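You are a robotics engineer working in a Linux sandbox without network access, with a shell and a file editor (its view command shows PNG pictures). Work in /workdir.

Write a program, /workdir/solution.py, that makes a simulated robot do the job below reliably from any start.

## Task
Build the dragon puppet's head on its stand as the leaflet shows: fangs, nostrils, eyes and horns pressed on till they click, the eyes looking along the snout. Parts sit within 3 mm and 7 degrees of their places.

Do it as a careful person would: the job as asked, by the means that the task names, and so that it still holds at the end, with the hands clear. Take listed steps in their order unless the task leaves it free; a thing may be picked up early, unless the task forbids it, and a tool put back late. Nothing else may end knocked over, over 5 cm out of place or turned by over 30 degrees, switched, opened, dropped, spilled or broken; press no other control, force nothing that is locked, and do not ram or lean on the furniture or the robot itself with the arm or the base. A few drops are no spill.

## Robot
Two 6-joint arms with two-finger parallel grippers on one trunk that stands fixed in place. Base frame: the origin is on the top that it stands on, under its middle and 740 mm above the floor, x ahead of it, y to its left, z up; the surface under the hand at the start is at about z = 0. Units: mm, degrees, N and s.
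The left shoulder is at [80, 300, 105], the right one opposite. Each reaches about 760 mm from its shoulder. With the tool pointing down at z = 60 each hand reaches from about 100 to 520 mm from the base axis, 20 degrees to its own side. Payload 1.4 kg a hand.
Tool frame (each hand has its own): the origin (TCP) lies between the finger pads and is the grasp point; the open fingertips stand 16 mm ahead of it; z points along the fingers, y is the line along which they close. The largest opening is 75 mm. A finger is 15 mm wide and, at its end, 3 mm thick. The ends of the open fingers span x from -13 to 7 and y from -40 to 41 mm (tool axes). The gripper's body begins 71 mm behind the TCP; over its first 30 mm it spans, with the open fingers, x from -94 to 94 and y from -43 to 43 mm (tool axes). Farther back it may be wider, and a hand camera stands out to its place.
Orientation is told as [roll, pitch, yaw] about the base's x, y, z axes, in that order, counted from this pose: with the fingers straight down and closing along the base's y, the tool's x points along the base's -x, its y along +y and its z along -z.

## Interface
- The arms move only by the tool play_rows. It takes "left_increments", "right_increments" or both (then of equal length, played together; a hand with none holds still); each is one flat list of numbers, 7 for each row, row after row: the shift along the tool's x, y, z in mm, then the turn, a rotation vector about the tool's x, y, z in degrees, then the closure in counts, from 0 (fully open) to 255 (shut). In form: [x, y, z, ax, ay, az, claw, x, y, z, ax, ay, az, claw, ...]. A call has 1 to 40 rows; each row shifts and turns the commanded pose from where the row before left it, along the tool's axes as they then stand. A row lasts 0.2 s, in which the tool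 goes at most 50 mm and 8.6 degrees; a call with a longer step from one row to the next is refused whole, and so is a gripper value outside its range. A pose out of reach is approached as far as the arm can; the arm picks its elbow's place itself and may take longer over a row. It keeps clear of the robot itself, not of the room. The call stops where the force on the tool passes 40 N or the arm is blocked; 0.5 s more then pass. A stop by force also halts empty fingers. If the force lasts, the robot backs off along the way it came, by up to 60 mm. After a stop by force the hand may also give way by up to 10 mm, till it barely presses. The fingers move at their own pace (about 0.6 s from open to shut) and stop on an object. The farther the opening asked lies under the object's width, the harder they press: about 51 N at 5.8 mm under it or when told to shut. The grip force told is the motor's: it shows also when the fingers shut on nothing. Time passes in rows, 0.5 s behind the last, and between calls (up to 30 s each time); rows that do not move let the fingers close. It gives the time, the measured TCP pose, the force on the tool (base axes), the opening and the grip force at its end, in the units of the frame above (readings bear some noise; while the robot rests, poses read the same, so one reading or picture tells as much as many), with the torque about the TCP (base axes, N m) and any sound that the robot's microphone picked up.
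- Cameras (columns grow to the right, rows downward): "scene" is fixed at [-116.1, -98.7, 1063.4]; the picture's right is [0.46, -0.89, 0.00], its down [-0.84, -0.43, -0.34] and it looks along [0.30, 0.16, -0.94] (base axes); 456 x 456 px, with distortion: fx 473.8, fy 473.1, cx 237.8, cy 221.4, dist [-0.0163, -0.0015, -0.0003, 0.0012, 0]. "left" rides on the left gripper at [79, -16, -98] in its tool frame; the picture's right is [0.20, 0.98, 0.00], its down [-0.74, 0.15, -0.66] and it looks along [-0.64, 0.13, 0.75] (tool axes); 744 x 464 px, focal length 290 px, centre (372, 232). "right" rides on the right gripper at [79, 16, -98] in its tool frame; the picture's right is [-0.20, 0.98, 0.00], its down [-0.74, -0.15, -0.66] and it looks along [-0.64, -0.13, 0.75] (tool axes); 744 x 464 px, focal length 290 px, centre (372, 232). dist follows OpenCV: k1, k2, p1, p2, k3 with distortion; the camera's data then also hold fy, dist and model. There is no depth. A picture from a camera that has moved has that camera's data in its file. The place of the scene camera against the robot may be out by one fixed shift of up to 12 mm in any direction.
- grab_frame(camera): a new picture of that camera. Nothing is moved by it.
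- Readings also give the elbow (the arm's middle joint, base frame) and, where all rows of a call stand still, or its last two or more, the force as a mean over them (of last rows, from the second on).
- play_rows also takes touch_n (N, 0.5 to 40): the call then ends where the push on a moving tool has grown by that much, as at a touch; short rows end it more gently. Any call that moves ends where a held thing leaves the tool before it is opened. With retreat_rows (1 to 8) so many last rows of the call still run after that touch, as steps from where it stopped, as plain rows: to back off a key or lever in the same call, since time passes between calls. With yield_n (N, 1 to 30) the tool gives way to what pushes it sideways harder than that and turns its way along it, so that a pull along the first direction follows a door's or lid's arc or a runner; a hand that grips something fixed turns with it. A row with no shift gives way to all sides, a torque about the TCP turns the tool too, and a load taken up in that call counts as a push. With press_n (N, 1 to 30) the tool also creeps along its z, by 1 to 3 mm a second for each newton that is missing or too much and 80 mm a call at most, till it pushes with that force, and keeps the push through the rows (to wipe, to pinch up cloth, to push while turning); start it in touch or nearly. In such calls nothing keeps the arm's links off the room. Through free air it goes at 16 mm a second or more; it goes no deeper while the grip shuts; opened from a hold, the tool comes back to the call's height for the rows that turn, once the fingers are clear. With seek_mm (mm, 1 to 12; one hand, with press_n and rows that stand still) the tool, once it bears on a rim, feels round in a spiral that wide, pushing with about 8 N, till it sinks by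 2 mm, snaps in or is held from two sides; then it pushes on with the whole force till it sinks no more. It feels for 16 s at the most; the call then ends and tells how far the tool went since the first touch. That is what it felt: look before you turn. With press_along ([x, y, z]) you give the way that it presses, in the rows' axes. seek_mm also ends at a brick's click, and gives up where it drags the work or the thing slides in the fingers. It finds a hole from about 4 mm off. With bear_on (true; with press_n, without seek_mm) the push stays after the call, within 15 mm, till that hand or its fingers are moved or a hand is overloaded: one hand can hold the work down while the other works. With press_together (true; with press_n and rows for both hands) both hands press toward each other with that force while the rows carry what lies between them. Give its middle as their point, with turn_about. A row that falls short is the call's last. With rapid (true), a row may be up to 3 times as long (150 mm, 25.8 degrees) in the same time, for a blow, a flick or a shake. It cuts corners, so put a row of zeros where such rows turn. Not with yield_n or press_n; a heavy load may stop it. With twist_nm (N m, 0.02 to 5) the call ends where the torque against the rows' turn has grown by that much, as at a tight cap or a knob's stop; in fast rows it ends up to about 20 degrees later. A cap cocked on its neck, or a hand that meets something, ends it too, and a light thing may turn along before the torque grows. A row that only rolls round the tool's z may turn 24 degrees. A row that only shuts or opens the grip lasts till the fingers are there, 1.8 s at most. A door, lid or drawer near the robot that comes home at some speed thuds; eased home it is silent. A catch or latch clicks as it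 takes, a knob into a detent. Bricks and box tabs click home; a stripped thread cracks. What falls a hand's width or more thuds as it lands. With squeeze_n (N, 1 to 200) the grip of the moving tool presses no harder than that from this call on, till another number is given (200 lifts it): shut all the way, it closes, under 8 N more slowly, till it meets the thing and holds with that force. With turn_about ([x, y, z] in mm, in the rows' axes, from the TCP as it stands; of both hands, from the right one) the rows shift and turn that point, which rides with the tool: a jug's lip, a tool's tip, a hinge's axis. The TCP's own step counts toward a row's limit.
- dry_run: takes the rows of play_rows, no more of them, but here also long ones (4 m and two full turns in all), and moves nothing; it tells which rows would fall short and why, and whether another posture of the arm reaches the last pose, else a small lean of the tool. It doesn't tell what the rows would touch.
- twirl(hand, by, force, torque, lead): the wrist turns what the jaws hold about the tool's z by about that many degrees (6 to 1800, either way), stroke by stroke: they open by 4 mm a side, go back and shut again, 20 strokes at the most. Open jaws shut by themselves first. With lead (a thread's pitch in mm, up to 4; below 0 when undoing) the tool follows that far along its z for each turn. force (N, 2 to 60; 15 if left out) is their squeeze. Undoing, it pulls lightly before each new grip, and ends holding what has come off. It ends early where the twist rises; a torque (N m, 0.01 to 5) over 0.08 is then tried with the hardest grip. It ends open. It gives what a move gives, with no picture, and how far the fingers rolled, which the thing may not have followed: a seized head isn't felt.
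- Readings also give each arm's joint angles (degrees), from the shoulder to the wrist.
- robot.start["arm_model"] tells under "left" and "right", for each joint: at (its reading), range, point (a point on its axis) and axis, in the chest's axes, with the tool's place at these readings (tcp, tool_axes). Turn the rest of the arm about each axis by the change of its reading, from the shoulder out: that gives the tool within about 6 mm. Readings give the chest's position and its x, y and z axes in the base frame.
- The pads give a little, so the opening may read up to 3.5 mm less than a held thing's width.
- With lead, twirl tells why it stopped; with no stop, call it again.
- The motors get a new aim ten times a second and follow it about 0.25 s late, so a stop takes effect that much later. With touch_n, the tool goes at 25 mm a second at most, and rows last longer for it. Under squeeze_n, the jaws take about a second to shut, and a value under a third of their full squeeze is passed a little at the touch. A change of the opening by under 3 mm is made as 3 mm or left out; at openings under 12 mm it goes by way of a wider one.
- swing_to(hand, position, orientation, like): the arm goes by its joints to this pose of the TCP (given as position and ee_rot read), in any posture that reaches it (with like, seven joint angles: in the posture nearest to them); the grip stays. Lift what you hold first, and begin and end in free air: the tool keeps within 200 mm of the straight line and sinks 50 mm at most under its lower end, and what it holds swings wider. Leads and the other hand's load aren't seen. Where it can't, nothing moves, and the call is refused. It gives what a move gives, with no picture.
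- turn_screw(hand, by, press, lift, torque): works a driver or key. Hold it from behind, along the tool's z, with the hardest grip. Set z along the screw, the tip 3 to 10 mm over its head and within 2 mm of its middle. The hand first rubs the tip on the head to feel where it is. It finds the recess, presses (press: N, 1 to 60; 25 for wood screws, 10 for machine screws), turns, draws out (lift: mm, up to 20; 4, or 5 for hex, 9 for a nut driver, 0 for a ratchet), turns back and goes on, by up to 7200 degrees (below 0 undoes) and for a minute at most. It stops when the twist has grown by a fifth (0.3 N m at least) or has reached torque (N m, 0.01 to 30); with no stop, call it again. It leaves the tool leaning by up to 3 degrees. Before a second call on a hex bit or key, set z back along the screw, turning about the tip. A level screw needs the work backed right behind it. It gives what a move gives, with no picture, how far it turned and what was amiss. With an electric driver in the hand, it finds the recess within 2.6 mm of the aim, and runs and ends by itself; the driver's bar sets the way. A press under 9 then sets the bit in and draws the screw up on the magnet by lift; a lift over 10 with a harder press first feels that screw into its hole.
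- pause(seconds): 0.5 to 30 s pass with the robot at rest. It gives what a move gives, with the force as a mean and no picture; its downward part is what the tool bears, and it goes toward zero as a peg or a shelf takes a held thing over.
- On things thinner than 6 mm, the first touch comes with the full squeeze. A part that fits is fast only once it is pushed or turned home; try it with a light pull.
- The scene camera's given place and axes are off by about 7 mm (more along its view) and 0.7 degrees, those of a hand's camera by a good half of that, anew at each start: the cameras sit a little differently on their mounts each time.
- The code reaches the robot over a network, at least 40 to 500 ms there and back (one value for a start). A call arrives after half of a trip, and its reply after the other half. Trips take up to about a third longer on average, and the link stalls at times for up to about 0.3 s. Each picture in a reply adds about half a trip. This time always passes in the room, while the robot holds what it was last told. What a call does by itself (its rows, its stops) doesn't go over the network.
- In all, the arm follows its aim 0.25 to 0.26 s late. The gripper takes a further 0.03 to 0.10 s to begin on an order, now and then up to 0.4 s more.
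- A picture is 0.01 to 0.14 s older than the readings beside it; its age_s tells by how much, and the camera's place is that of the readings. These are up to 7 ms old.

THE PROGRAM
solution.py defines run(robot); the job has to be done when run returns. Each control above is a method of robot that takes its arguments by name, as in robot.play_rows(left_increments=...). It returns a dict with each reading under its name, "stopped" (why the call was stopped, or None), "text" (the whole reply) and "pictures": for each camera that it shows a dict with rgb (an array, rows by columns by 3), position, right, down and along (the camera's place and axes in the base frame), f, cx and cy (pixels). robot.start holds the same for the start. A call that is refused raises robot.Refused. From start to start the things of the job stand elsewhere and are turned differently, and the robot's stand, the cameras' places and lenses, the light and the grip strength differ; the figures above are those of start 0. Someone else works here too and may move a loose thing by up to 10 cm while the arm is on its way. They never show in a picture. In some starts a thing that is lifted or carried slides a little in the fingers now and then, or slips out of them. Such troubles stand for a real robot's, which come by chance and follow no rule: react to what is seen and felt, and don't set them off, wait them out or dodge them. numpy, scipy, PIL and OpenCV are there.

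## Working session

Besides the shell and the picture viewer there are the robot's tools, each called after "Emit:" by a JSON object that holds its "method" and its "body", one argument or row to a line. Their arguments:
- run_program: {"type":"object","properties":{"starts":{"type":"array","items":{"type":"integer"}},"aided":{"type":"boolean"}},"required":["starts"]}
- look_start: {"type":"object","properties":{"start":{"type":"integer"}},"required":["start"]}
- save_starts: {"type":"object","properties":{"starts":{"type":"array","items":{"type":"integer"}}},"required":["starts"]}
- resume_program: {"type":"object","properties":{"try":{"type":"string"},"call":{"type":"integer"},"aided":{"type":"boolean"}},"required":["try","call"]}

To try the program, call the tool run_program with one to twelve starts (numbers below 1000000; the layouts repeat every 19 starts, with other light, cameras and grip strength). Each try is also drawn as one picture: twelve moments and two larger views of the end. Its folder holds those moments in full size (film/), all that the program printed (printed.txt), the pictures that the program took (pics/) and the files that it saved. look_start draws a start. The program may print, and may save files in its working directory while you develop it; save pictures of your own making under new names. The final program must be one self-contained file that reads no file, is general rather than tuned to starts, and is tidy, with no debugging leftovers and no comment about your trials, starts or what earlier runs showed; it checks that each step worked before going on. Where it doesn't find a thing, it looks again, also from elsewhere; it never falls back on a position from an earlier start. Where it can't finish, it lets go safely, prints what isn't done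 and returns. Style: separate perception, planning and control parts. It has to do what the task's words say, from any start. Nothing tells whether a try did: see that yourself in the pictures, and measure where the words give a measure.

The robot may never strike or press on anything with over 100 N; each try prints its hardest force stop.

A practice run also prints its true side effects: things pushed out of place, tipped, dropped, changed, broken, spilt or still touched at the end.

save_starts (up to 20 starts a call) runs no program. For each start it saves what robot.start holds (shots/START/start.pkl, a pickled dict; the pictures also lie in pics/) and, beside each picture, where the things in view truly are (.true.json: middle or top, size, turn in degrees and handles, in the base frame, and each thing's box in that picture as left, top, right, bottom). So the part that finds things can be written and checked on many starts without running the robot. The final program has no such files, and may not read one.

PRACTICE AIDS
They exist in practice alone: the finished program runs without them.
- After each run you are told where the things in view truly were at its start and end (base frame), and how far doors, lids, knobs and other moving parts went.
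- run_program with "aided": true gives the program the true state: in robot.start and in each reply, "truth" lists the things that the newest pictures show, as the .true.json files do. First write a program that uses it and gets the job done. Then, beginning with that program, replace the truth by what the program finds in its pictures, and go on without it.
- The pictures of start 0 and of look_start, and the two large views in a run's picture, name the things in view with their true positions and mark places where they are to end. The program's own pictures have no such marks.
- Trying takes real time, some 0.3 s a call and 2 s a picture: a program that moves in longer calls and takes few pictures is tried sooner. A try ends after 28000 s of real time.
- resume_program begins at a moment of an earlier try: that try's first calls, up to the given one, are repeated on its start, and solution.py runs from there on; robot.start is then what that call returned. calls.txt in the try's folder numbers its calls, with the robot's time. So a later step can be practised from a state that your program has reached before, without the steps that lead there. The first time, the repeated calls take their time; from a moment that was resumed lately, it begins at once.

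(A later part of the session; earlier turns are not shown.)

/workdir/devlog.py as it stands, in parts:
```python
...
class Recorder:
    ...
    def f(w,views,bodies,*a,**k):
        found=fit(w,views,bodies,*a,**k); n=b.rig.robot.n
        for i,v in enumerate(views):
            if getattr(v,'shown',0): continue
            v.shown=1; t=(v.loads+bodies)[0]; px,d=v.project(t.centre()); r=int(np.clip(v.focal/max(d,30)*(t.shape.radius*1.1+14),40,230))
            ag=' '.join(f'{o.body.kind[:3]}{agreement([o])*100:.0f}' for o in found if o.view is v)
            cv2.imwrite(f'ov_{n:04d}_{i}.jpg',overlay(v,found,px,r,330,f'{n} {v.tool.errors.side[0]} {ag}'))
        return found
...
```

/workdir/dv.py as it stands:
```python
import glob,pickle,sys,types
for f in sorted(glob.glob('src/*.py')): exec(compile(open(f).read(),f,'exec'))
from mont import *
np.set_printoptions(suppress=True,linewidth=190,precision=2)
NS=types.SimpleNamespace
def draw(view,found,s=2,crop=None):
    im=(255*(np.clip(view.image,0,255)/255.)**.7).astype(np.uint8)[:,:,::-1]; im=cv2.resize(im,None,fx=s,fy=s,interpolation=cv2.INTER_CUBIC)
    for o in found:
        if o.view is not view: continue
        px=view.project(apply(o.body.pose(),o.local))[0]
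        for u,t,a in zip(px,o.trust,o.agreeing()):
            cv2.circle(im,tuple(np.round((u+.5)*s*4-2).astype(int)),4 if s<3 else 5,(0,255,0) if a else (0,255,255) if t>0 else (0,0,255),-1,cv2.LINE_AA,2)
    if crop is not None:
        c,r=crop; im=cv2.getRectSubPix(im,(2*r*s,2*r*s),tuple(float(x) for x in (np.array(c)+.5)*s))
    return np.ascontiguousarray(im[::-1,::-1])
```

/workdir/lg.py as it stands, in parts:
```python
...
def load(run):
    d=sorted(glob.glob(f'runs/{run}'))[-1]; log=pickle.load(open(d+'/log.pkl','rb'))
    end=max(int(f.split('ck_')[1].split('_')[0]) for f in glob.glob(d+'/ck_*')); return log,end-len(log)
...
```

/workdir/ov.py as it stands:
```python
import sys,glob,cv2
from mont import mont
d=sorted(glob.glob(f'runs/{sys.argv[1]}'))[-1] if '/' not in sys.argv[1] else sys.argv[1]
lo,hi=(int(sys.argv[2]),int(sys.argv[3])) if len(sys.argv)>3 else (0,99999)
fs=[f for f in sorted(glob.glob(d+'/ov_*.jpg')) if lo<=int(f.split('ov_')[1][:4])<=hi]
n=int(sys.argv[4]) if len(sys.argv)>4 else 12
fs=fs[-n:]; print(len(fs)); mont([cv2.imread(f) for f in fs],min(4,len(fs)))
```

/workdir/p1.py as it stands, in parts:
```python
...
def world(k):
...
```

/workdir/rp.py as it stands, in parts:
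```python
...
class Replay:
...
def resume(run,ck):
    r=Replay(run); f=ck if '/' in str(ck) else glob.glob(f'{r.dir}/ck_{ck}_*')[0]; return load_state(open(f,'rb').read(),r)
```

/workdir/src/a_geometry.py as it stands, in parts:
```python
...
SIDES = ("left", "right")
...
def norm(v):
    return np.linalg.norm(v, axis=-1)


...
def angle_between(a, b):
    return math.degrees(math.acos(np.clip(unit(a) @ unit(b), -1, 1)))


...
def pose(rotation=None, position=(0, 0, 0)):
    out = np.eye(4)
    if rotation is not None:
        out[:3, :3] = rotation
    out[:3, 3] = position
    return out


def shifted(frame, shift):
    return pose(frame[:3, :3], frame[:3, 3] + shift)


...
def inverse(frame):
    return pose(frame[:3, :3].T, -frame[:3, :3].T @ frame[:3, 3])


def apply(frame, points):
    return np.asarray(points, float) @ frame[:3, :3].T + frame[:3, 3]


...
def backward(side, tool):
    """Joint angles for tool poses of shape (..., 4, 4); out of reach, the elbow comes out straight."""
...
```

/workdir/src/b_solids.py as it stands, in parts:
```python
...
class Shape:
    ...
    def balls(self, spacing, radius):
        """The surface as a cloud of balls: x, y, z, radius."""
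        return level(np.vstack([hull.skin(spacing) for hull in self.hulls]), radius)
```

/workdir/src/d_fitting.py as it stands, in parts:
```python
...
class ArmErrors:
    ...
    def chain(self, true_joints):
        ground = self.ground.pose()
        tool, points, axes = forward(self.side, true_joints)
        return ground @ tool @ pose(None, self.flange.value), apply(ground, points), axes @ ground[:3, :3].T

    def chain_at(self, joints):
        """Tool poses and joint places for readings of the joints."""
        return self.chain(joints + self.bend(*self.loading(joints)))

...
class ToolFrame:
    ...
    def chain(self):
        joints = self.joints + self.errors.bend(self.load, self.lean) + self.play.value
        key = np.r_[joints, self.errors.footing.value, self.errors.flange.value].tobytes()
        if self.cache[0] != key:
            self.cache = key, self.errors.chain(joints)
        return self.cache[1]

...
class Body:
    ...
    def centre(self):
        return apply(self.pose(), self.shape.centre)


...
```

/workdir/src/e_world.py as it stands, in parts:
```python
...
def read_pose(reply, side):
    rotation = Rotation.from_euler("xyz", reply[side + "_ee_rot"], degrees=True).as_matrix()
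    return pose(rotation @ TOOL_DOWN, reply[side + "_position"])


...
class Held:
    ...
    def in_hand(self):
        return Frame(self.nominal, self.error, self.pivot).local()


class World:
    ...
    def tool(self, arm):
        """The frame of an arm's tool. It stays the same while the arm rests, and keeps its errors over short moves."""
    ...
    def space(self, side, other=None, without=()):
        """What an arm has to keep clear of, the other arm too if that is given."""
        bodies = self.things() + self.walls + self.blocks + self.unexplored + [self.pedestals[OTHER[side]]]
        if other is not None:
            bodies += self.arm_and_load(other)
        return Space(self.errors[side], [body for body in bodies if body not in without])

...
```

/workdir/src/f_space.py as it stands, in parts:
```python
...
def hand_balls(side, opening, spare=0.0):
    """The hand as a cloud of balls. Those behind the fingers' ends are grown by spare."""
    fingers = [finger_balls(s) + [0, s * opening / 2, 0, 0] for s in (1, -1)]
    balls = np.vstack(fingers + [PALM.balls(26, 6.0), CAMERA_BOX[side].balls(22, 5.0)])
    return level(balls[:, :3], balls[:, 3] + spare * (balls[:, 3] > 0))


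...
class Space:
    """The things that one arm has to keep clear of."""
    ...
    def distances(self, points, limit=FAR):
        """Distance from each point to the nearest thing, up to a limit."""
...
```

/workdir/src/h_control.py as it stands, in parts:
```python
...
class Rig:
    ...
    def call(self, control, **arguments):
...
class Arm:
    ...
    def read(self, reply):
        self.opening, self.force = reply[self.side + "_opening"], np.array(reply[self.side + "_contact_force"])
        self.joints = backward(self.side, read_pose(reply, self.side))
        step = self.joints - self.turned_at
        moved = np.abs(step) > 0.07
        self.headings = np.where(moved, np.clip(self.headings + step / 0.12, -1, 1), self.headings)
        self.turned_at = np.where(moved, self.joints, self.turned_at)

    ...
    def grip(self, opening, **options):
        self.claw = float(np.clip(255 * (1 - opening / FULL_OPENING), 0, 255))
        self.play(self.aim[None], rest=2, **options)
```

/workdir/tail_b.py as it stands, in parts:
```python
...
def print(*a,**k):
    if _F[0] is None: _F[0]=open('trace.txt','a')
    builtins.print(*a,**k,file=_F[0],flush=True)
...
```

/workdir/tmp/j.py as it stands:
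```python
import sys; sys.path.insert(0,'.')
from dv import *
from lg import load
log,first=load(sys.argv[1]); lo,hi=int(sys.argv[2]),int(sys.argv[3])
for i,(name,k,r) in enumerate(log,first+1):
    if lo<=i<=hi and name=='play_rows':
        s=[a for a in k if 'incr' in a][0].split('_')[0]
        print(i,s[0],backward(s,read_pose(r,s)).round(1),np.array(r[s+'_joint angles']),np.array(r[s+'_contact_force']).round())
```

```bash
cd /workdir && python3 lg.py 025_start5 418 462 | grep -v pic | cut -c1-90; python3 lg.py 025_start5 418 462 fang jaw | grep jaw | cut -c1-60 | tail -5;  python3 ov.py 025_start5 430 461 8
```

```text
418 r 40 175mm [247.5 -88.6  70. ] o 26.5 F [-0. -0.  1.]   
419 r 4 14mm [247.  -89.7  57.3] o 26.5 F [0. 1. 2.]   
421 r 11 20mm [251.  -91.4  40.7] o 26.5 F [-1.  0. -0.]   
423 r 9 17mm [252.3 -93.7  26.8] o 26.5 F [0. 1. 2.]   
424 r 4 4mm [252.  -94.4  27.4] o 26.5 F [-0.  0. -1.]   
425 r 4 1mm [251.5 -93.4  27.7] o 26.5 F [ 0.  0. -0.]   
426 r 4 2mm [252.3 -93.8  27.8] o 26.5 F [-1.  0. -0.]   
428 r 3 0mm [252.  -93.6  27.8] o 10.5 F [-1.  1. -1.]   
429 r 11 24mm [252.2 -93.9  49.4] o 10.5 F [ 0.  0. -1.]   
430 r 40 480mm [337.  149.5 134.4] o 10.5 F [-0. -3.  1.]   
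431 r 4 13mm [337.5 148.9 122.4] o 10.5 F [-0.  1. -0.]   
433 l 19 525mm [368.2 213.5 145.1] o 26.5 F [-0.  0.  2.]   
435 r 6 8mm [336.9 149.1 114.9] o 10.5 F [ 0. -0.  1.]   
436 r 5 4mm [336.5 150.2 115. ] o 10.5 F [-0.  0.  1.]   
437 r 4 2mm [336.3 149.4 113.7] o 10.5 F [ 1.  1. -1.]   
438 r 5 2mm [335.7 149.9 112.9] o 10.5 F [ 1. -2.  0.]   
439 r 6 4mm [335.9 150.1 112.8] o 10.5 F [ 1. -1.  0.]   
442 r 11 6mm [334.3 149.1 113.7] o 10.5 F [-0.  0.  1.]   
445 r 6 1mm [333.1 150.  116.9] o 10.5 F [0. 0. 1.]   
446 r 5 3mm [334.4 149.1 117.1] o 10.5 F [-2. -1.  2.]   
447 r 5 3mm [334.  149.5 117. ] o 10.5 F [-2. -2.  3.]   
448 r 5 3mm [334.5 149.9 117.3] o 10.5 F [-1. -1.  4.]   
449 r 5 2mm [334.2 150.2 117.2] o 10.5 F [-1. -0.  4.]   
452 r 5 5mm [333.1 150.4 119.6] o 10.5 F [-2. -1.  5.]   
453 r 6 7mm [333.3 149.9 119.5] o 10.5 F [-4. -1.  6.]   
454 r 6 7mm [333.8 149.8 119.4] o 10.5 F [-5. -2.  8.]   
455 r 6 6mm [334.3 149.9 118.9] o 10.5 F [-6. -2.  7.]   
456 r 6 7mm [334.3 149.7 118.3] o 10.5 F [-6. -2.  8.]   
459 r 12 18mm [334.2 149.9 119.7] o 10.5 F [-8. -5. 13.]   
460 r 36 114mm [334.7 148.7 119.9] o 10.5 F [-6. -5. 12.]   
461 r 13 28mm [334.9 149.6 119.2] o 10.5 F [-7. -3. 12.]   
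462 r 5 25mm [336.5 150.5 119.3] o 10.5 F [-4. -0.  5.]   
418 jaw [370.  87.  83.]y-90.0t0
460 jaw [370.  88.  83.]y-90.0t0
8
```

View /workdir/tmp/a.png

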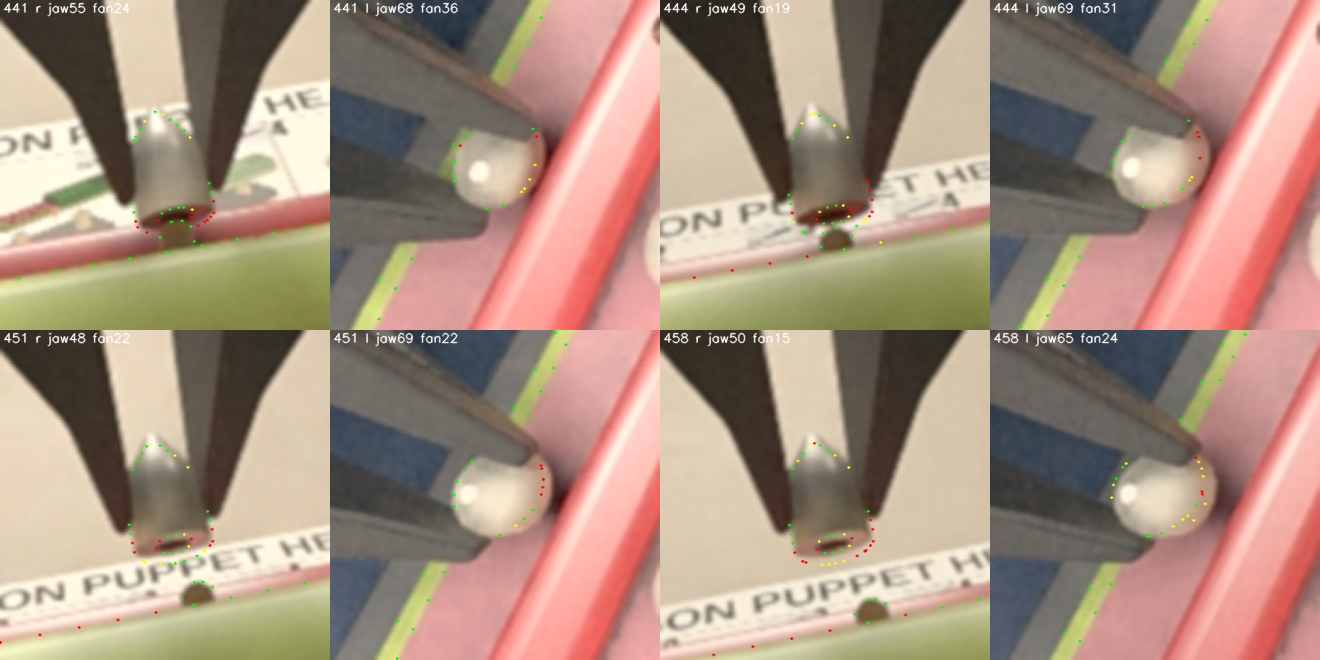

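```bash
cd /workdir && ls runs/025_start5 | grep -v "^ov_\|^ck_" ; ls runs/025_start5/pics | sed -n 1,6p; ls runs/025_start5/film; cat > tmp/k.py <<'E'
import sys; sys.path.insert(0,'.')
from dv import *
import rp
print(open('rp.py').read()[:1500])
E
python3 tmp/k.py; ls runs/025_start5/ck_* | sed -n 10,20p
```

```text
calls.txt
film
film.png
log.pkl
pics
printed.txt
solution.py
trace.txt
000_left.json
000_left.png
000_right.json
000_right.png
000_scene.json
000_scene.png
00_0s.png
01_58s.png
02_203s.png
03_335s.png
04_542s.png
05_844s.png
06_1282s.png
07_1587s.png
08_1969s.png
09_2420s.png
10_3303s.png
11_3771s.png
"offline replay of a logged try"
from dv import *
exec(compile(open('devlog.py').read(),'devlog.py','exec'))
class Replay:
    class Refused(Exception): pass
    def __init__(s,run):
        s.dir=sorted(glob.glob(f'runs/{run}*'))[-1]; s.log=pickle.load(open(s.dir+'/log.pkl','rb')); s.n=0
        s.end=max(int(f.split('ck_')[1].split('_')[0]) for f in glob.glob(s.dir+'/ck_*')); s.first=s.end-len(s.log)
        s.pics=sorted(glob.glob(s.dir+'/pics/*.png')); grabs=[i for i,l in enumerate(s.log) if l[0]=='grab_frame']
        s.pic=dict(zip(grabs,s.pics[len(s.pics)-len(grabs):]))
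    def reply(s,i):
        d=dict(s.log[i][2])
        if i in s.pic: d['pictures']={c:dict(p,rgb=cv2.imread(s.pic[i])[:,:,::-1]) for c,p in d['pictures'].items()}
        return d
    def __getattr__(s,name):
        def g(**k):
            i=s.n-s.first
            if i>=len(s.log) or s.log[i][0]!=name: raise EOFError(f'replay diverged at {s.n}')
            s.n+=1; return s.reply(i)
        return g
def resume(run,ck):
    r=Replay(run); f=ck if '/' in str(ck) else glob.glob(f'{r.dir}/ck_{ck}_*')[0]; return load_state(open(f,'rb').read(),r)

runs/025_start5/ck_1234_s11.bin
runs/025_start5/ck_1254_s11.bin
runs/025_start5/ck_1283_s12.bin
runs/025_start5/ck_1303_s12.bin
runs/025_start5/ck_1326_s12.bin
runs/025_start5/ck_1350_s13.bin
runs/025_start5/ck_1374_s13.bin
runs/025_start5/ck_1390_s14.bin
runs/025_start5/ck_140_s1.bin
runs/025_start5/ck_1414_s14.bin
runs/025_start5/ck_1448_s15.bin
```

```bash
cd /workdir && sed -i "s#runs/{run}\*'#runs/{run}'#" rp.py && cat > pc.py <<'E'
"pc.py RUN call.. : the pictures taken at these calls, side by side -> tmp/a.png"
import sys; from rp import *
r=Replay(sys.argv[1]); out=[]
for c in sys.argv[2:]:
    i=min(r.pic,key=lambda i:abs(i+r.first+1-int(c))); im=cv2.imread(r.pic[i])[::-1,::-1].copy()
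    cv2.putText(im,f"{i+r.first+1} {r.log[i][1]['camera']}",(5,18),0,0.6,(255,255,255),2); out.append(cv2.resize(im,(744,464)))
out+=[0*out[0]]*(len(out)%2)
cv2.imwrite('tmp/a.png',np.vstack([np.hstack(out[i:i+2]) for i in range(0,len(out),2)]))
E
python3 pc.py 025_start5 457 458; cat > tmp/k.py <<'E'
import sys; sys.path.insert(0,'.')
from rp import *
r=Replay('025_start5'); 
b=resume('025_start5',glob.glob('runs/025_start5/ck_461_*')[0])
b=b[0] if isinstance(b,tuple) else b
w=b.world; a=b.arms['right']; T=b.tool(a); print(T.round(2),a.joints.round())
sp=b.space(a); balls=hand_balls('right',a.opening); c=apply(T,balls[:,:3])
for body in sp.bodies:
    d=Space(None,[body]).distances(c)-balls[:,3]
    if d.min()<20: print(body.kind,d.min().round(1),balls[d.argmin()].round(),c[d.argmin()].round())
print(w.tool(a).chain()[1].round())
E
python3 tmp/k.py
```

```text
Traceback (most recent call last):
  File "/workdir/tmp/k.py", line 4, in <module>
    b=resume('025_start5',glob.glob('runs/025_start5/ck_461_*')[0])
                          ~~~~~~~~~~~~~~~~~~~~~~~~~~~~~~~~~~~~~^^^
IndexError: list index out of range
```

View /workdir/tmp/a.png

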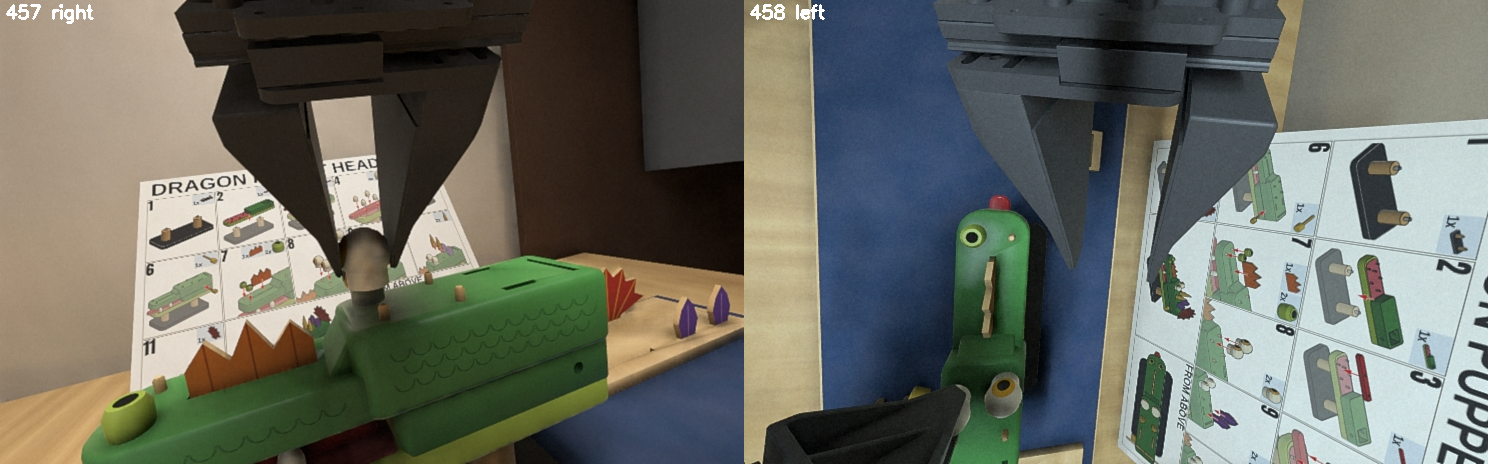

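```bash
cd /workdir && ls runs/025_start5/pics/*.png | wc -l; ls runs/025_start5/pics/*.png | xargs -n1 basename | sed -n '4,8p;150,153p' | tr '\n' ' '; ls runs/025_start5/pics/*.png | xargs -n1 basename | tail -3;  grep -c grab_frame runs/025_start5/calls.txt; ls runs/025_start5/ck_4*; sed -n 455,460p runs/025_start5/calls.txt | cut -c1-100
```

```text
450
006_left.png 009_left.png 011_left.png 014_left.png 018_left.png 1417_left.png 1418_right.png 1421_right.png 1423_right.png 987_left.png
989_left.png
995_left.png
447
runs/025_start5/ck_402_s4.bin
runs/025_start5/ck_410_s4.bin
runs/025_start5/ck_429_s4.bin
runs/025_start5/ck_462_s4.bin
runs/025_start5/ck_472_s4.bin
runs/025_start5/ck_491_s4.bin
runs/025_start5/ck_49_s0.bin
455 1084.3 s play_rows
456 1086.1 s play_rows
457 1086.1 s grab_frame
458 1086.2 s grab_frame
459 1089.6 s play_rows
460 1097.4 s play_rows
```

```bash
cd /workdir && sed -i "s#s.pics=sorted(glob.glob(s.dir+'/pics/\*.png'))#s.pics=sorted(glob.glob(s.dir+'/pics/*.png'),key=lambda f:int(f.split('/')[-1].split('_')[0]))#" rp.py && python3 pc.py 025_start5 457 458; sed -i 's/ck_461_/ck_462_/' tmp/k.py; python3 tmp/k.py
```

```text
[[ -0.03   0.     1.   337.66]
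 [  0.03   1.    -0.   141.38]
 [ -1.     0.03  -0.03 108.49]
 [  0.     0.     0.     1.  ]] [ 76.  36. 101. -39. 165.  11.]
table 5.6 [101.   2. -95.   5.] [240. 146.  11.]
mat -3.3 [101.   2. -95.   5.] [240. 146.  11.]
jaw 13.5 [ 7. -5. 15.  0.] [353. 136. 101.]
tongue 11.7 [ 7. -5. 15.  0.] [353. 136. 101.]
[[  64. -304.  102.]
 [  69. -285.  102.]
 [ 102. -132.  314.]
 [ 155.   70.  173.]
 [ 172.  140.  158.]
 [ 172.  140.  158.]]
```

View /workdir/tmp/a.png

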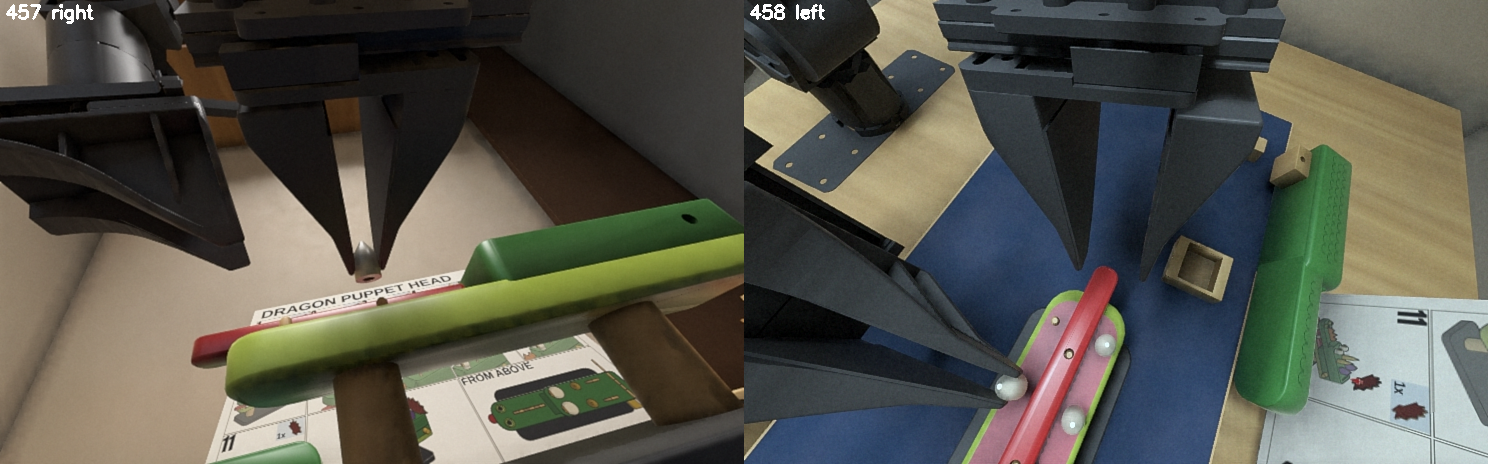

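```bash
cd /workdir && python3 - <<'E'
from rp import *
from lg import load
log,first=load('025_start5')
for i,(n,k,r) in enumerate(log,first+1):
    if 417<=i<=447 and n=='play_rows' and 'right_increments' in k:
        T=r['truth']; T=T['things'] if isinstance(T,dict) else T
        P=read_pose(r,'right'); f=min((t for t in T if 'fang' in t['name']),key=lambda t:norm(np.array(t['centre'])-P[:3,3]))
        print(i,P[:3,3].round(),P[:3,2].round(2),round(angle_between(P[:3,2],-Z)),r['right_opening'],f['centre'],f.get('yaw'),f.get('tilt'))
b=resume('025_start5','runs/025_start5/ck_429_s4.bin'); b=b[0] if isinstance(b,tuple) else b
h=b.world.held['right']; print(h.in_hand().round(2)); print(inverse(h.grip.tools).round(2))
b=resume('025_start5','runs/025_start5/ck_462_s4.bin'); b=b[0] if isinstance(b,tuple) else b
h=b.world.held['right']; print(h.in_hand().round(2),h.error.value.round(1))
E
```

```text
417 [ 289. -125.   69.] [ 0.8  0.1 -0.6] 53 26.5 [262.0, -108.0, 15.0] -138.0 90
418 [248. -89.  70.] [ 0.2 -0.1 -1. ] 12 26.5 [262.0, -108.0, 15.0] -138.0 90
419 [247. -90.  57.] [ 0.2 -0.1 -1. ] 12 26.5 [262.0, -108.0, 15.0] -138.0 90
421 [251. -91.  41.] [ 0.1 -0.1 -1. ] 12 26.5 [262.0, -108.0, 15.0] -138.0 90
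423 [252. -94.  27.] [ 0.1 -0.1 -1. ] 12 26.5 [262.0, -108.0, 15.0] -138.0 90
424 [252. -94.  27.] [ 0.1 -0.1 -1. ] 12 26.5 [262.0, -108.0, 15.0] -138.0 90
425 [252. -93.  28.] [ 0.1 -0.1 -1. ] 12 26.5 [262.0, -108.0, 15.0] -138.0 90
426 [252. -94.  28.] [ 0.1 -0.1 -1. ] 12 26.5 [262.0, -108.0, 15.0] -138.0 90
428 [252. -94.  28.] [ 0.1 -0.1 -1. ] 12 10.5 [262.0, -108.0, 15.0] -138.0 90
429 [252. -94.  49.] [ 0.1 -0.1 -1. ] 12 10.5 [262.0, -108.0, 36.0] -138.0 90
430 [337. 150. 134.] [ 1.   0.  -0.3] 74 10.5 [355.0, 143.0, 120.0] 167.0 1
431 [338. 149. 122.] [ 1.   0.  -0.3] 74 10.5 [355.0, 142.0, 108.0] 167.0 0
435 [337. 149. 115.] [ 1.   0.  -0.2] 76 10.5 [356.0, 142.0, 101.0] 166.0 2
436 [336. 150. 115.] [ 1.   0.  -0.2] 76 10.5 [355.0, 143.0, 101.0] 166.0 2
437 [336. 149. 114.] [ 1.   0.  -0.2] 76 10.5 [355.0, 142.0, 99.0] 166.0 2
438 [336. 150. 113.] [ 1.   0.  -0.2] 76 10.5 [355.0, 143.0, 99.0] 166.0 2
439 [336. 150. 113.] [ 1.   0.  -0.2] 76 10.5 [355.0, 143.0, 98.0] 166.0 2
442 [334. 149. 114.] [ 1.   0.  -0.1] 83 10.5 [354.0, 143.0, 100.0] 167.0 9
445 [333. 150. 117.] [ 1.   0.  -0.1] 86 10.5 [352.0, 145.0, 104.0] 166.0 12
446 [334. 149. 117.] [ 1.   0.  -0.1] 86 10.5 [352.0, 145.0, 104.0] 166.0 12
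447 [334. 150. 117.] [ 1.   0.  -0.1] 86 10.5 [352.0, 145.0, 104.0] 166.0 12
[[-0.3  0.  -1.   9.7]
 [ 0.   1.   0.  -0. ]
 [ 1.  -0.  -0.3 14. ]
 [ 0.   0.   0.   1. ]]
[[-0.3  0.  -1.   9.6]
 [ 0.   1.   0.   0. ]
 [ 1.   0.  -0.3 14.7]
 [ 0.   0.   0.   1. ]]
[[-0.   0.  -1.  10.9]
 [ 0.   1.   0.  -0.1]
 [ 1.  -0.  -0.  12.2]
 [ 0.   0.   0.   1. ]] [-0.  13.9 -0.1  0.8 -0.   0.7]
```

```bash
cd /workdir && cat > sl.py <<'E'
"sl.py RUNGLOB : how parts truly move in the fingers"
import sys; from rp import *
from lg import load
for d in sorted(glob.glob('runs/'+sys.argv[1])):
    run=d[5:]; log,first=load(run)
    cks=sorted(glob.glob(d+'/ck_*'),key=lambda f:int(f.split('ck_')[1].split('_')[0]))
    b=resume(run,cks[-1]); b=b[0] if isinstance(b,tuple) else b; w=b.world
    if w.stand is None: continue
    T0=None; held={}; out=[]
    for i,(n,k,r) in enumerate(log,first+1):
        T=r.get('truth') or []; T=T['things'] if isinstance(T,dict) else T
        if T0 is None:
            s=[t for t in T if 'stand' in t['name']]
            if not s: continue
            T0=np.array(s[0]['centre'],float)-w.stand.pose()[:3,3]; T0[2]=0
        if n!='play_rows': continue
        for s in SIDES:
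            if r[s+'_gripper_force']<10 or r[s+'_opening']<1.5: held.pop(s,None); continue
            P=w.errors[s].chain_at(backward(s,read_pose(r,s)))[0]; P=shifted(P,T0)
            c=[t for t in T if 'stand' not in t['name'] and 'felt' not in t['name'] and (s not in held or t['name']==held[s][0])]
            if not c: continue
            t=min(c,key=lambda t:norm(np.array(t['centre'])-P[:3,3]))
            if norm(np.array(t['centre'])-P[:3,3])>110: continue
            loc=apply(inverse(P),np.array(t['centre'],float))
            if s in held and norm(loc-held[s][1])>3.2:
                out.append(f"{i}{t['name'].split()[-1][:4]}{(loc-held[s][1]).round().astype(int)}g{(-P[2,:3]).round(1)}F{norm(np.array(r[s+'_contact_force'])):.0f}".replace('  ',' ').replace('[ ','['))
                held[s]=(t['name'],loc)
            held.setdefault(s,(t['name'],loc))
    print(run,*out[:14])
E
python3 sl.py '025_start*'
```

```text
025_start1
025_start10
025_start13
025_start16
025_start17
025_start2
025_start3
025_start5
025_start7
025_start9
```

```bash
cd /workdir && python3 - <<'E'
from lg import *
log,first=load('025_start5')
r=log[428][2]; T=r['truth']; print(T[:3] if not isinstance(T,dict) else T['things'][:3]); print(r['right_gripper_force'], set(t['name'] for l in log for t in (l[2].get('truth') or [])))
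E
```

```text
[{'name': 'lower jaw', 'centre': [370.0, 87.0, 83.0], 'size': [240.0, 52.0, 38.0], 'yaw': -90.0, 'tilt': 0, 'foot_top_z': [64.0, 102.0]}, {'name': 'red tongue', 'centre': [370.0, 164.0, 87.0], 'size': [124.0, 16.0, 10.0], 'yaw': -90.0, 'tilt': 0, 'foot_top_z': [82.0, 92.0]}, {'name': 'dragon skull', 'centre': [516.0, 319.0, 34.0], 'size': [248.0, 56.0, 64.0], 'yaw': 91.0, 'tilt': 105, 'foot_top_z': [-2.0, 70.0]}]
53.0 {'red neck frill', 'red tongue', 'yellow locking pin', 'purple ear', 'lime nostril', 'round eye', 'yellow horn', 'white fang', 'dragon skull', 'orange snout crest', 'lower jaw'}
```

```bash
cd /workdir && python3 - <<'E'
s=open('sl.py').read()
s=s.replace("""        if T0 is None:
            s=[t for t in T if 'stand' in t['name']]
            if not s: continue
            T0=np.array(s[0]['centre'],float)-w.stand.pose()[:3,3]; T0[2]=0
""","")
s=s.replace("T0=None; held","T0=np.array([370,{2:195,4:195,16:195,1:-5,10:-5,14:-5,8:-55,15:-105,12:45}.get(int(run.split('start')[1])%19,95),0])-w.stand.pose()[:3,3]; T0[2]=0; held")
open('sl.py','w').write(s)
E
python3 sl.py '025_start*' | cut -c1-700
```

```text
025_start1 232fang[-4 1 -1]g[0.4 0. 0.9]F16 233fang[4 -1 1]g[0.5 -0.  0.9]F1 338fang[-3 1 -1]g[0.4 0. 0.9]F13 340fang[3 0 1]g[0.4 0. 0.9]F1 539skul[-4 2 10]g[0.1 1. 0. ]F3 543skul[-9 -4 17]g[0. 1. -0.]F11 544skul[0 -8 2]g[0. 1. 0.]F28 545skul[1 9 -2]g[0. 1. -0.]F4 551skul[3 1 -2]g[0.2 0.6 0.8]F2 771nost[-4 0 1]g[0.4 -0.  0.9]F1 779nost[4 1 1]g[0.4 0. 0.9]F1 787nost[-3 0 -2]g[0.4 0. 0.9]F6 852nost[-1 -1 -3]g[0.2 -0.  1. ]F16 976eye[-3 1 -1]g[0.4 -0.  0.9]F16
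025_start10 76jaw[-1 -3 1]g[0.3 -0.  1. ]F2 260fang[2 1 -3]g[0.1 0. 1. ]F16 261fang[-1 1 3]g[0.1 0. 1. ]F1 383fang[-2 -1 -3]g[0.2 0. 1. ]F16 385fang[2 -1 3]g[0.2 0. 1. ]F1 420fang[-2 3 1]g[0.9 0. 0.3]F2 495fang[0 4 -1]g[-0.3 -0.  1. ]F1 582fang[-2 3 -1]g[0.8 0. 0.6]F3 607fang[0 3 0]g[0.1 -0.  1. ]F3 635fang[1 -2 -2]g[0. -0. 1.]F15 810cres[0 -3 -1]g[0.5 -0.  0.8]F1 944nost[-2 -2 2]g[0.7 0. 0.7]F2 951nost[2 2 -2]g[0.7 -0.  0.7]F2 990nost[0 -1 -4]g[0.1 -0.  1. ]F21
025_start13 128tong[3 1 -2]g[-0.1 -0.1 1. ]F22 132tong[0 2 -3]g[-0.1 -0.1 1. ]F28 135tong[1 0 -3]g[-0.1 -0.1 1. ]F33 143tong[-2 -4 6]g[-0.1 -0.1 1. ]F0 147tong[-1 1 -8]g[0.3 0.4 0.9]F2 148tong[-2 1 -4]g[0.3 0.3 0.9]F32 150tong[0 -3 2]g[0.5 0.1 0.9]F16 249tong[3 0 0]g[-0.1 -0.  1. ]F7 270tong[-3 -1 0]g[-0. -0.1 1. ]F1
025_start16 76jaw[0 -1 3]g[0. -0. 1.]F2 107jaw[1  1 -15]g[-0.4 0.1 0.9]F34 109jaw[9 0 -5]g[-0.5 0.  0.9]F36 110jaw[-9 2 7]g[-0.6 0.  0.8]F6 111jaw[-2 -5 1]g[-0.4 -0.7 0.6]F4 112jaw[-4 1 0]g[-0.7 0.2 0.7]F2 114jaw[6 2 1]g[0.4 -0.1 0.9]F4 115jaw[-1 3 8]g[0.2 -0.2 1. ]F5 117jaw[0 1 4]g[0.4 -0.1 0.9]F5 119jaw[0 -7 6]g[-0.6 -0.3 0.7]F5 120jaw[0 2 -5]g[-0.7 0.  0.7]F10 122jaw[-2 -5 -1]g[-0.5 0.2 0.8]F8 124jaw[-1 11 1]g[0.6 -0.3 0.7]F15 127jaw[4 -1 3]g[0.7 -0.  0.7]F4
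025_start17 118tong[0 1 -3]g[-0.2 0.  1. ]F21 119tong[0 0 -3]g[-0.2 0.1 1. ]F25 120tong[1 -3 -2]g[-0.2 0.1 1. ]F26 129tong[-1 3 5]g[-0.2 0.1 1. ]F2 134tong[2 1 -5]g[-0.3 0.2 0.9]F22 138tong[2 -4 0]g[-0.2 0.1 1. ]F17 139tong[-4 4 4]g[-0.1 -0.2 1. ]F2 167tong[0 0 -3]g[-0.2 0.  1. ]F15 173tong[1 -1 -4]g[-0.2 0.  1. ]F24 176tong[1 -1 -4]g[-0.2 0.  1. ]F31 183tong[-3 1 7]g[-0.2 0.  1. ]F7 188tong[2 -1 -5]g[-0.4 0.1 0.9]F11 234tong[-1 1 -3]g[-0.3 0.  1. ]F22 236tong[2 -2 -4]g[-0.2 0.  1. ]F27
025_start2 176fang[-1 -3 2]g[0.9 0. 0.4]F1 360fang[4 -2 0]g[0. -0. 1.]F1 506fang[3 3 0]g[0. 0. 1.]F1 545fang[-4 0 1]g[0.9 -0.  0.4]F1 649skul[-3 3 0]g[0. -0. 1.]F3 764cres[-2 2 1]g[0.2 0. 1. ]F1 914nost[2 2 0]g[-0. -0. 1.]F2 974nost[2 3 -1]g[0. 0. 1.]F3 978nost[2 -2 -2]g[0. -0. 1.]F22 981nost[-1 2 3]g[0. -0. 1.]F2 1010eye[-4 1 -2]g[0.7 0.2 0.7]F1 1053eye[3 1 0]g[-0.2 0.1 1. ]F1 1179horn[-6 0 21]g[-0.2 0.  1. ]F1 1334horn[3 -4 0]g[-0.6 0.  0.8]F2
025_start3 198fang[2 0 3]g[0.2 -0.  1. ]F20 368fang[3 -1 -2]g[-0. 0. 1.]F11 850pin[-1 -3 -1]g[0.1 0. 1. ]F1 992nost[0 3 -3]g[0.8 -0.  0.6]F0 1139eye[-2 2 -2]g[0.4 -0.1 0.9]F16 1390horn[-89  4 30]g[1. -0. -0.]F0 1394horn[-2 6 -2]g[1. -0. -0.1]F0 1401horn[-1 -4 -1]g[1.  0. -0.1]F1 1402horn[-3 2 0]g[1.  0. -0.1]F2 1407horn[-4 1 0]g[1. -0. -0.]F1 1408horn[5 -1 -1]g[1. 0. -0.]F0 1409horn[-4 1 1]g[1. 0. -0.]F1 1438ear[-6 0 0]g[1. -0. -0.]F16 1439ear[5 -1 -2]g[1. 0. -0.]F1
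025_start5 123tong[-4 -1 -1]g[-0. -0. 1.]F1 390fang[0 -3 -1]g[1. 0. 0.1]F1 452fang[-2 1 -2]g[1. -0. 0.]F6 492fang[3 -2 1]g[1. -0.  0.3]F2 584fang[3 2 -1]g[-0. 0. 1.]F4 682skul[-1 -3 3]g[0.6 0.4 0.7]F2 1026cres[3 3 0]g[0.6 -0.  0.8]F1 1092nost[1 -1 -3]g[0.5 0. 0.9]F2 1130nost[-6 2 -3]g[0.4 0. 0.9]F19 1131nost[3 -2 0]g[0.5 -0.  0.9]F1 1161nost[0 -3 -3]g[0.6 -0.  0.8]F1 1243eye[2 2 -1]g[0.8 -0.  0.7]F1 1303horn[15 0 16]g[0.7 -0.  0.7]F1 1345eye[-3 0 -3]g[0.3 -0.  1. ]F22
025_start7 1687pin[-3 -1 -2]g[-0.3 0.9 0.1]F4
025_start9 71jaw[1 5 0]g[0.2 0. 1. ]F2 126tong[-1 -7 -1]g[-0. 0. 1.]F4 163fang[-1 -1 3]g[-0.3 0.  1. ]F1 190fang[1 3 -1]g[0.1 0. 1. ]F1 238fang[-3 1 0]g[-0.3 0.  1. ]F1 267fang[-3 2 -1]g[0.1 0. 1. ]F2 338fang[-1 4 -1]g[1. 0. 0.3]F1 435fang[-4 9 0]g[-0. 0. 1.]F1 465fang[-1 6 -1]g[1. -0.  0.3]F1 547skul[0 5 0]g[0.4 0. 0.9]F3 564skul[-4 1 0]g[0.4 0. 0.9]F18 664pin[-3 -1 -2]g[-0.3 1.  0. ]F8 667pin[2 1 3]g[-0.3 1.  0. ]F1 743pin[3 2 -2]g[0.7 -0.7 0. ]F5
```

```bash
cd /workdir && python3 tmp/j.py 025_start3 180 200 | cut -c1-48,88-120 | paste - <(python3 lg.py 025_start3 180 200 | grep -v pic | cut -c6-52); python3 - <<'E'
# calls per purpose
import glob,collections
from lg import *
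for run in ('025_start10','025_start1'):
    log,first=load(run); c=collections.Counter()
    for n,k,r in log:
        if n=='grab_frame': c['pic']+=1
        else:
            rows=np.array(k[[a for a in k if 'incr' in a][0]]).reshape(-1,7); L=np.linalg.norm(rows[:,:3],axis=1).sum()
            c['grip' if L<0.01 else 'tiny' if L<8 else 'short' if L<70 else 'long']+=1
    print(run,dict(c),log[-1][2].get('t'))
E
```

```text
180 l [-11.7  12.4 106.6  52.1  95.   20.5] [-11 [ 0. -0.  1.]	 26 168mm [370.3 363.4  52.4] o 26.4 F [ 0. -0.
182 l [-12.1  12.4 107.8  49.6  94.4  20.7] [-12 [-3. -1.  5.]	 11 24mm [374.1 364.8  46.9] o 26.4 F [-3. -1. 
183 l [-12.3  12.4 108.   49.4  94.3  21.1] [-12 [-3. -1.  7.]	 7 7mm [373.8 365.1  46.1] o 26.4 F [-3. -1.  7
184 l [-12.3  13.4 108.2  48.3  94.6  20.9] [-12 [-3. -0.  7.]	 7 7mm [376.6 366.3  40.1] o 26.4 F [-3. -0.  7
186 l [-12.3  13.1 108.9  47.4  94.6  20.9] [-12 [-4. -0. 14.]	 9 17mm [376.2 366.6  38.5] o 26.2 F [-4. -0. 1
187 l [-12.4  13.  109.4  46.8  94.5  21.1] [-12 [-6. -1. 15.]	 9 13mm [376.2 367.   37.3] o 26.2 F [-6. -1. 1
188 l [-12.4  13.1 109.3  46.9  94.6  21. ] [-12 [-8. -0. 18.]	 9 12mm [376.3 366.9  37.1] o 26.2 F [-8. -0. 1
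189 l [-12.2  13.2 109.2  47.   94.6  21.1] [-12 [-12.  -1.  20.]	 8 11mm [376.5 365.9  37. ] o 26.2 F [-12.  -1.
190 l [-12.4  13.6 109.1  47.1  94.5  21. ] [-12 [-12.  -2.  24.]	 8 11mm [376.  366.6  35.2] o 26.2 F [-12.  -2.
192 l [-12.1  14.  108.9  47.3  94.7  21.2] [-12 [-12.  -1.  24.]	 6 7mm [376.  365.5  34. ] o 26.0 F [-12.  -1. 
193 l [-12.   13.8 109.2  46.9  95.   21.3] [-12 [-13.  -1.  26.]	 8 8mm [376.3 365.8  33.6] o 26.0 F [-13.  -1. 
194 l [-12.1  13.9 109.2  46.8  94.9  20.9] [-12 [-14.  -2.  29.]	 7 7mm [376.4 366.2  33.4] o 26.0 F [-14.  -2. 
195 l [-12.1  13.8 109.3  46.6  94.9  20.8] [-12 [-14.  -2.  31.]	 7 7mm [376.6 366.3  33.1] o 25.7 F [-14.  -2. 
196 l [-12.   13.9 109.3  46.6  94.9  20.8] [-12 [-15.  -2.  32.]	 7 7mm [376.8 366.2  33. ] o 25.7 F [-15.  -2. 
197 l [-11.9  14.6 110.3  44.   95.5  21.4] [-12 [-12.  -1.  26.]	 3 0mm [381.  367.8  24.9] o 10.6 F [-12.  -1. 
198 l [-11.9  15.  108.6  46.1  95.7  21.5] [-11 [-11.  -2.  17.]	 11 25mm [381.1 368.2  29.8] o 10.6 F [-11.  -2
199 l [24.6 25.6 84.8 57.7 95.3 21.7] [24.6 25.6]	 26 421mm [418.5 134.9  70. ] o 10.8 F [-1.  2.
025_start10 {'long': 250, 'pic': 403, 'tiny': 409, 'grip': 112, 'short': 259} 3423.1
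025_start1 {'long': 227, 'pic': 399, 'short': 289, 'grip': 102, 'tiny': 405} 3184.7
```

```bash
cd /workdir && python3 pc.py 025_start3 181 191; cat > near.py <<'E'
"near.py RUN call side : model's nearest things at that call (world of the checkpoint before)"
import sys; from rp import *
from lg import load
run,call,side=sys.argv[1],int(sys.argv[2]),sys.argv[3]; log,first=load(run)
ck=max((f for f in glob.glob(f'runs/{run}/ck_*') if int(f.split('ck_')[1].split('_')[0])<=call+int((sys.argv[4:]or[0])[0])),key=lambda f:int(f.split('ck_')[1].split('_')[0]))
b=resume(run,ck); b=b[0] if isinstance(b,tuple) else b; w=b.world
while log[call-first-1][0]!='play_rows': call-=1
for a in b.arms.values(): a.read(log[call-first-1][2])
a=b.arms[side]; T=b.tool(a); print(ck,T[:3,3].round(),T[:3,2].round(2),T[:3,0].round(2),a.joints.round())
sp=b.space(a); balls=hand_balls(side,a.opening); c=apply(T,balls[:,:3])
for body in sp.bodies:
    d=Space(None,[body]).distances(c)-balls[:,3]
    if d.min()<25: print(body.kind,body.centre().round(),(body.shape.high-body.shape.low).round(),d.min().round(1),balls[d.argmin()].round(),c[d.argmin()].round())
E
python3 near.py 025_start3 186 left
```

```text
runs/025_start3/ck_172_s2.bin [369. 372.  40.] [ 0.2  0.1 -1. ] [-0.8 -0.6 -0.2] [-12.  13. 109.  47.  95.  21.]
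table [300.   0. -50.] [1400. 2400.  100.] 23.0 [ 7. 13. 15.  0.] [358. 381.  23.]
mat [342. 100.   4.] [299. 859.   9.] 14.1 [ 7. 13. 15.  0.] [358. 381.  23.]
fang [373. 377.  19.] [12. 12. 18.] 5.7 [-2. 13. 15.  0.] [365. 386.  25.]
```

View /workdir/tmp/a.png

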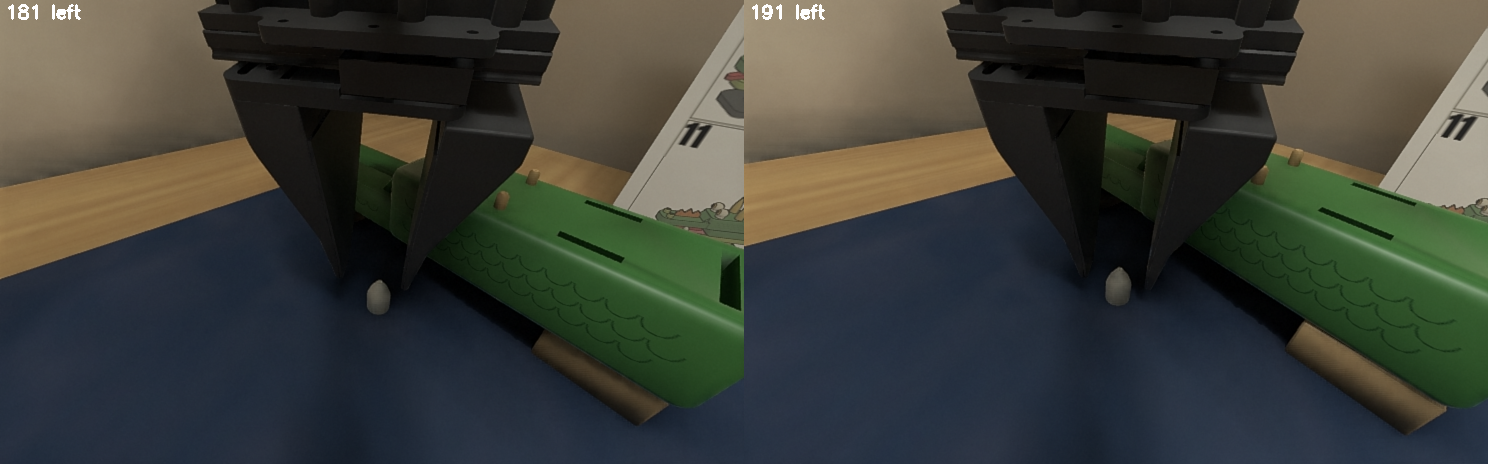

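```bash
cd /workdir && head -3 runs/025_start3/trace.txt; for k in 1 2 3 5 7 9 10 13 16 17; do echo -n "$k: "; grep -m1 missing runs/025_start$k/trace.txt; done; python3 - <<'E'
from rp import *
from lg import load
run='025_start3'
for ck in (sorted(glob.glob(f'runs/{run}/ck_*_s0.bin'))[0],f'runs/{run}/ck_172_s2.bin'):
    b=resume(run,ck); b=b[0] if isinstance(b,tuple) else b; w=b.world
    print([(x.kind,x.centre().round().tolist(),round(float(x.merit),2),x.pose()[:3,0].round(1).tolist()) for x in w.loose if x.kind in('skull','jaw')],[x.centre().round() for x in w.blocks])
E
python3 lg.py 025_start3 1 200 skull | cut -c1-60
```

```text
[49] SWEPT 22
  missing {'skull': 1}
REVIEW jaw69/1.0
1:   missing {}
2:   missing {}
3:   missing {'skull': 1}
5:   missing {}
7:   missing {}
9:   missing {}
10:   missing {}
13:   missing {'eye': 1}
16:   missing {}
17:   missing {}
[('jaw', [336.0, 377.0, 28.0], 0.68, [-0.0, 1.0, -0.0])] [array([243., -17.,  24.]), array([273., -16.,  22.]), array([413., 284.,  18.]), array([409., 449.,  21.])]
[] [array([243., -17.,  24.]), array([273., -16.,  22.]), array([413., 284.,  18.]), array([409., 449.,  21.])]
1 skull [440. 379.  44.]y-90.0t0
175 skull [444. 378.  44.]y-92.0t0
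177 skull [436. 378.  44.]y-88.0t0
183 skull [437. 378.  44.]y-88.0t0
184 skull [444. 378.  44.]y-92.0t0
192 skull [445. 378.  44.]y-92.0t0
197 skull [450. 379.  44.]y-95.0t0
199 skull [445. 378.  44.]y-92.0t0
```

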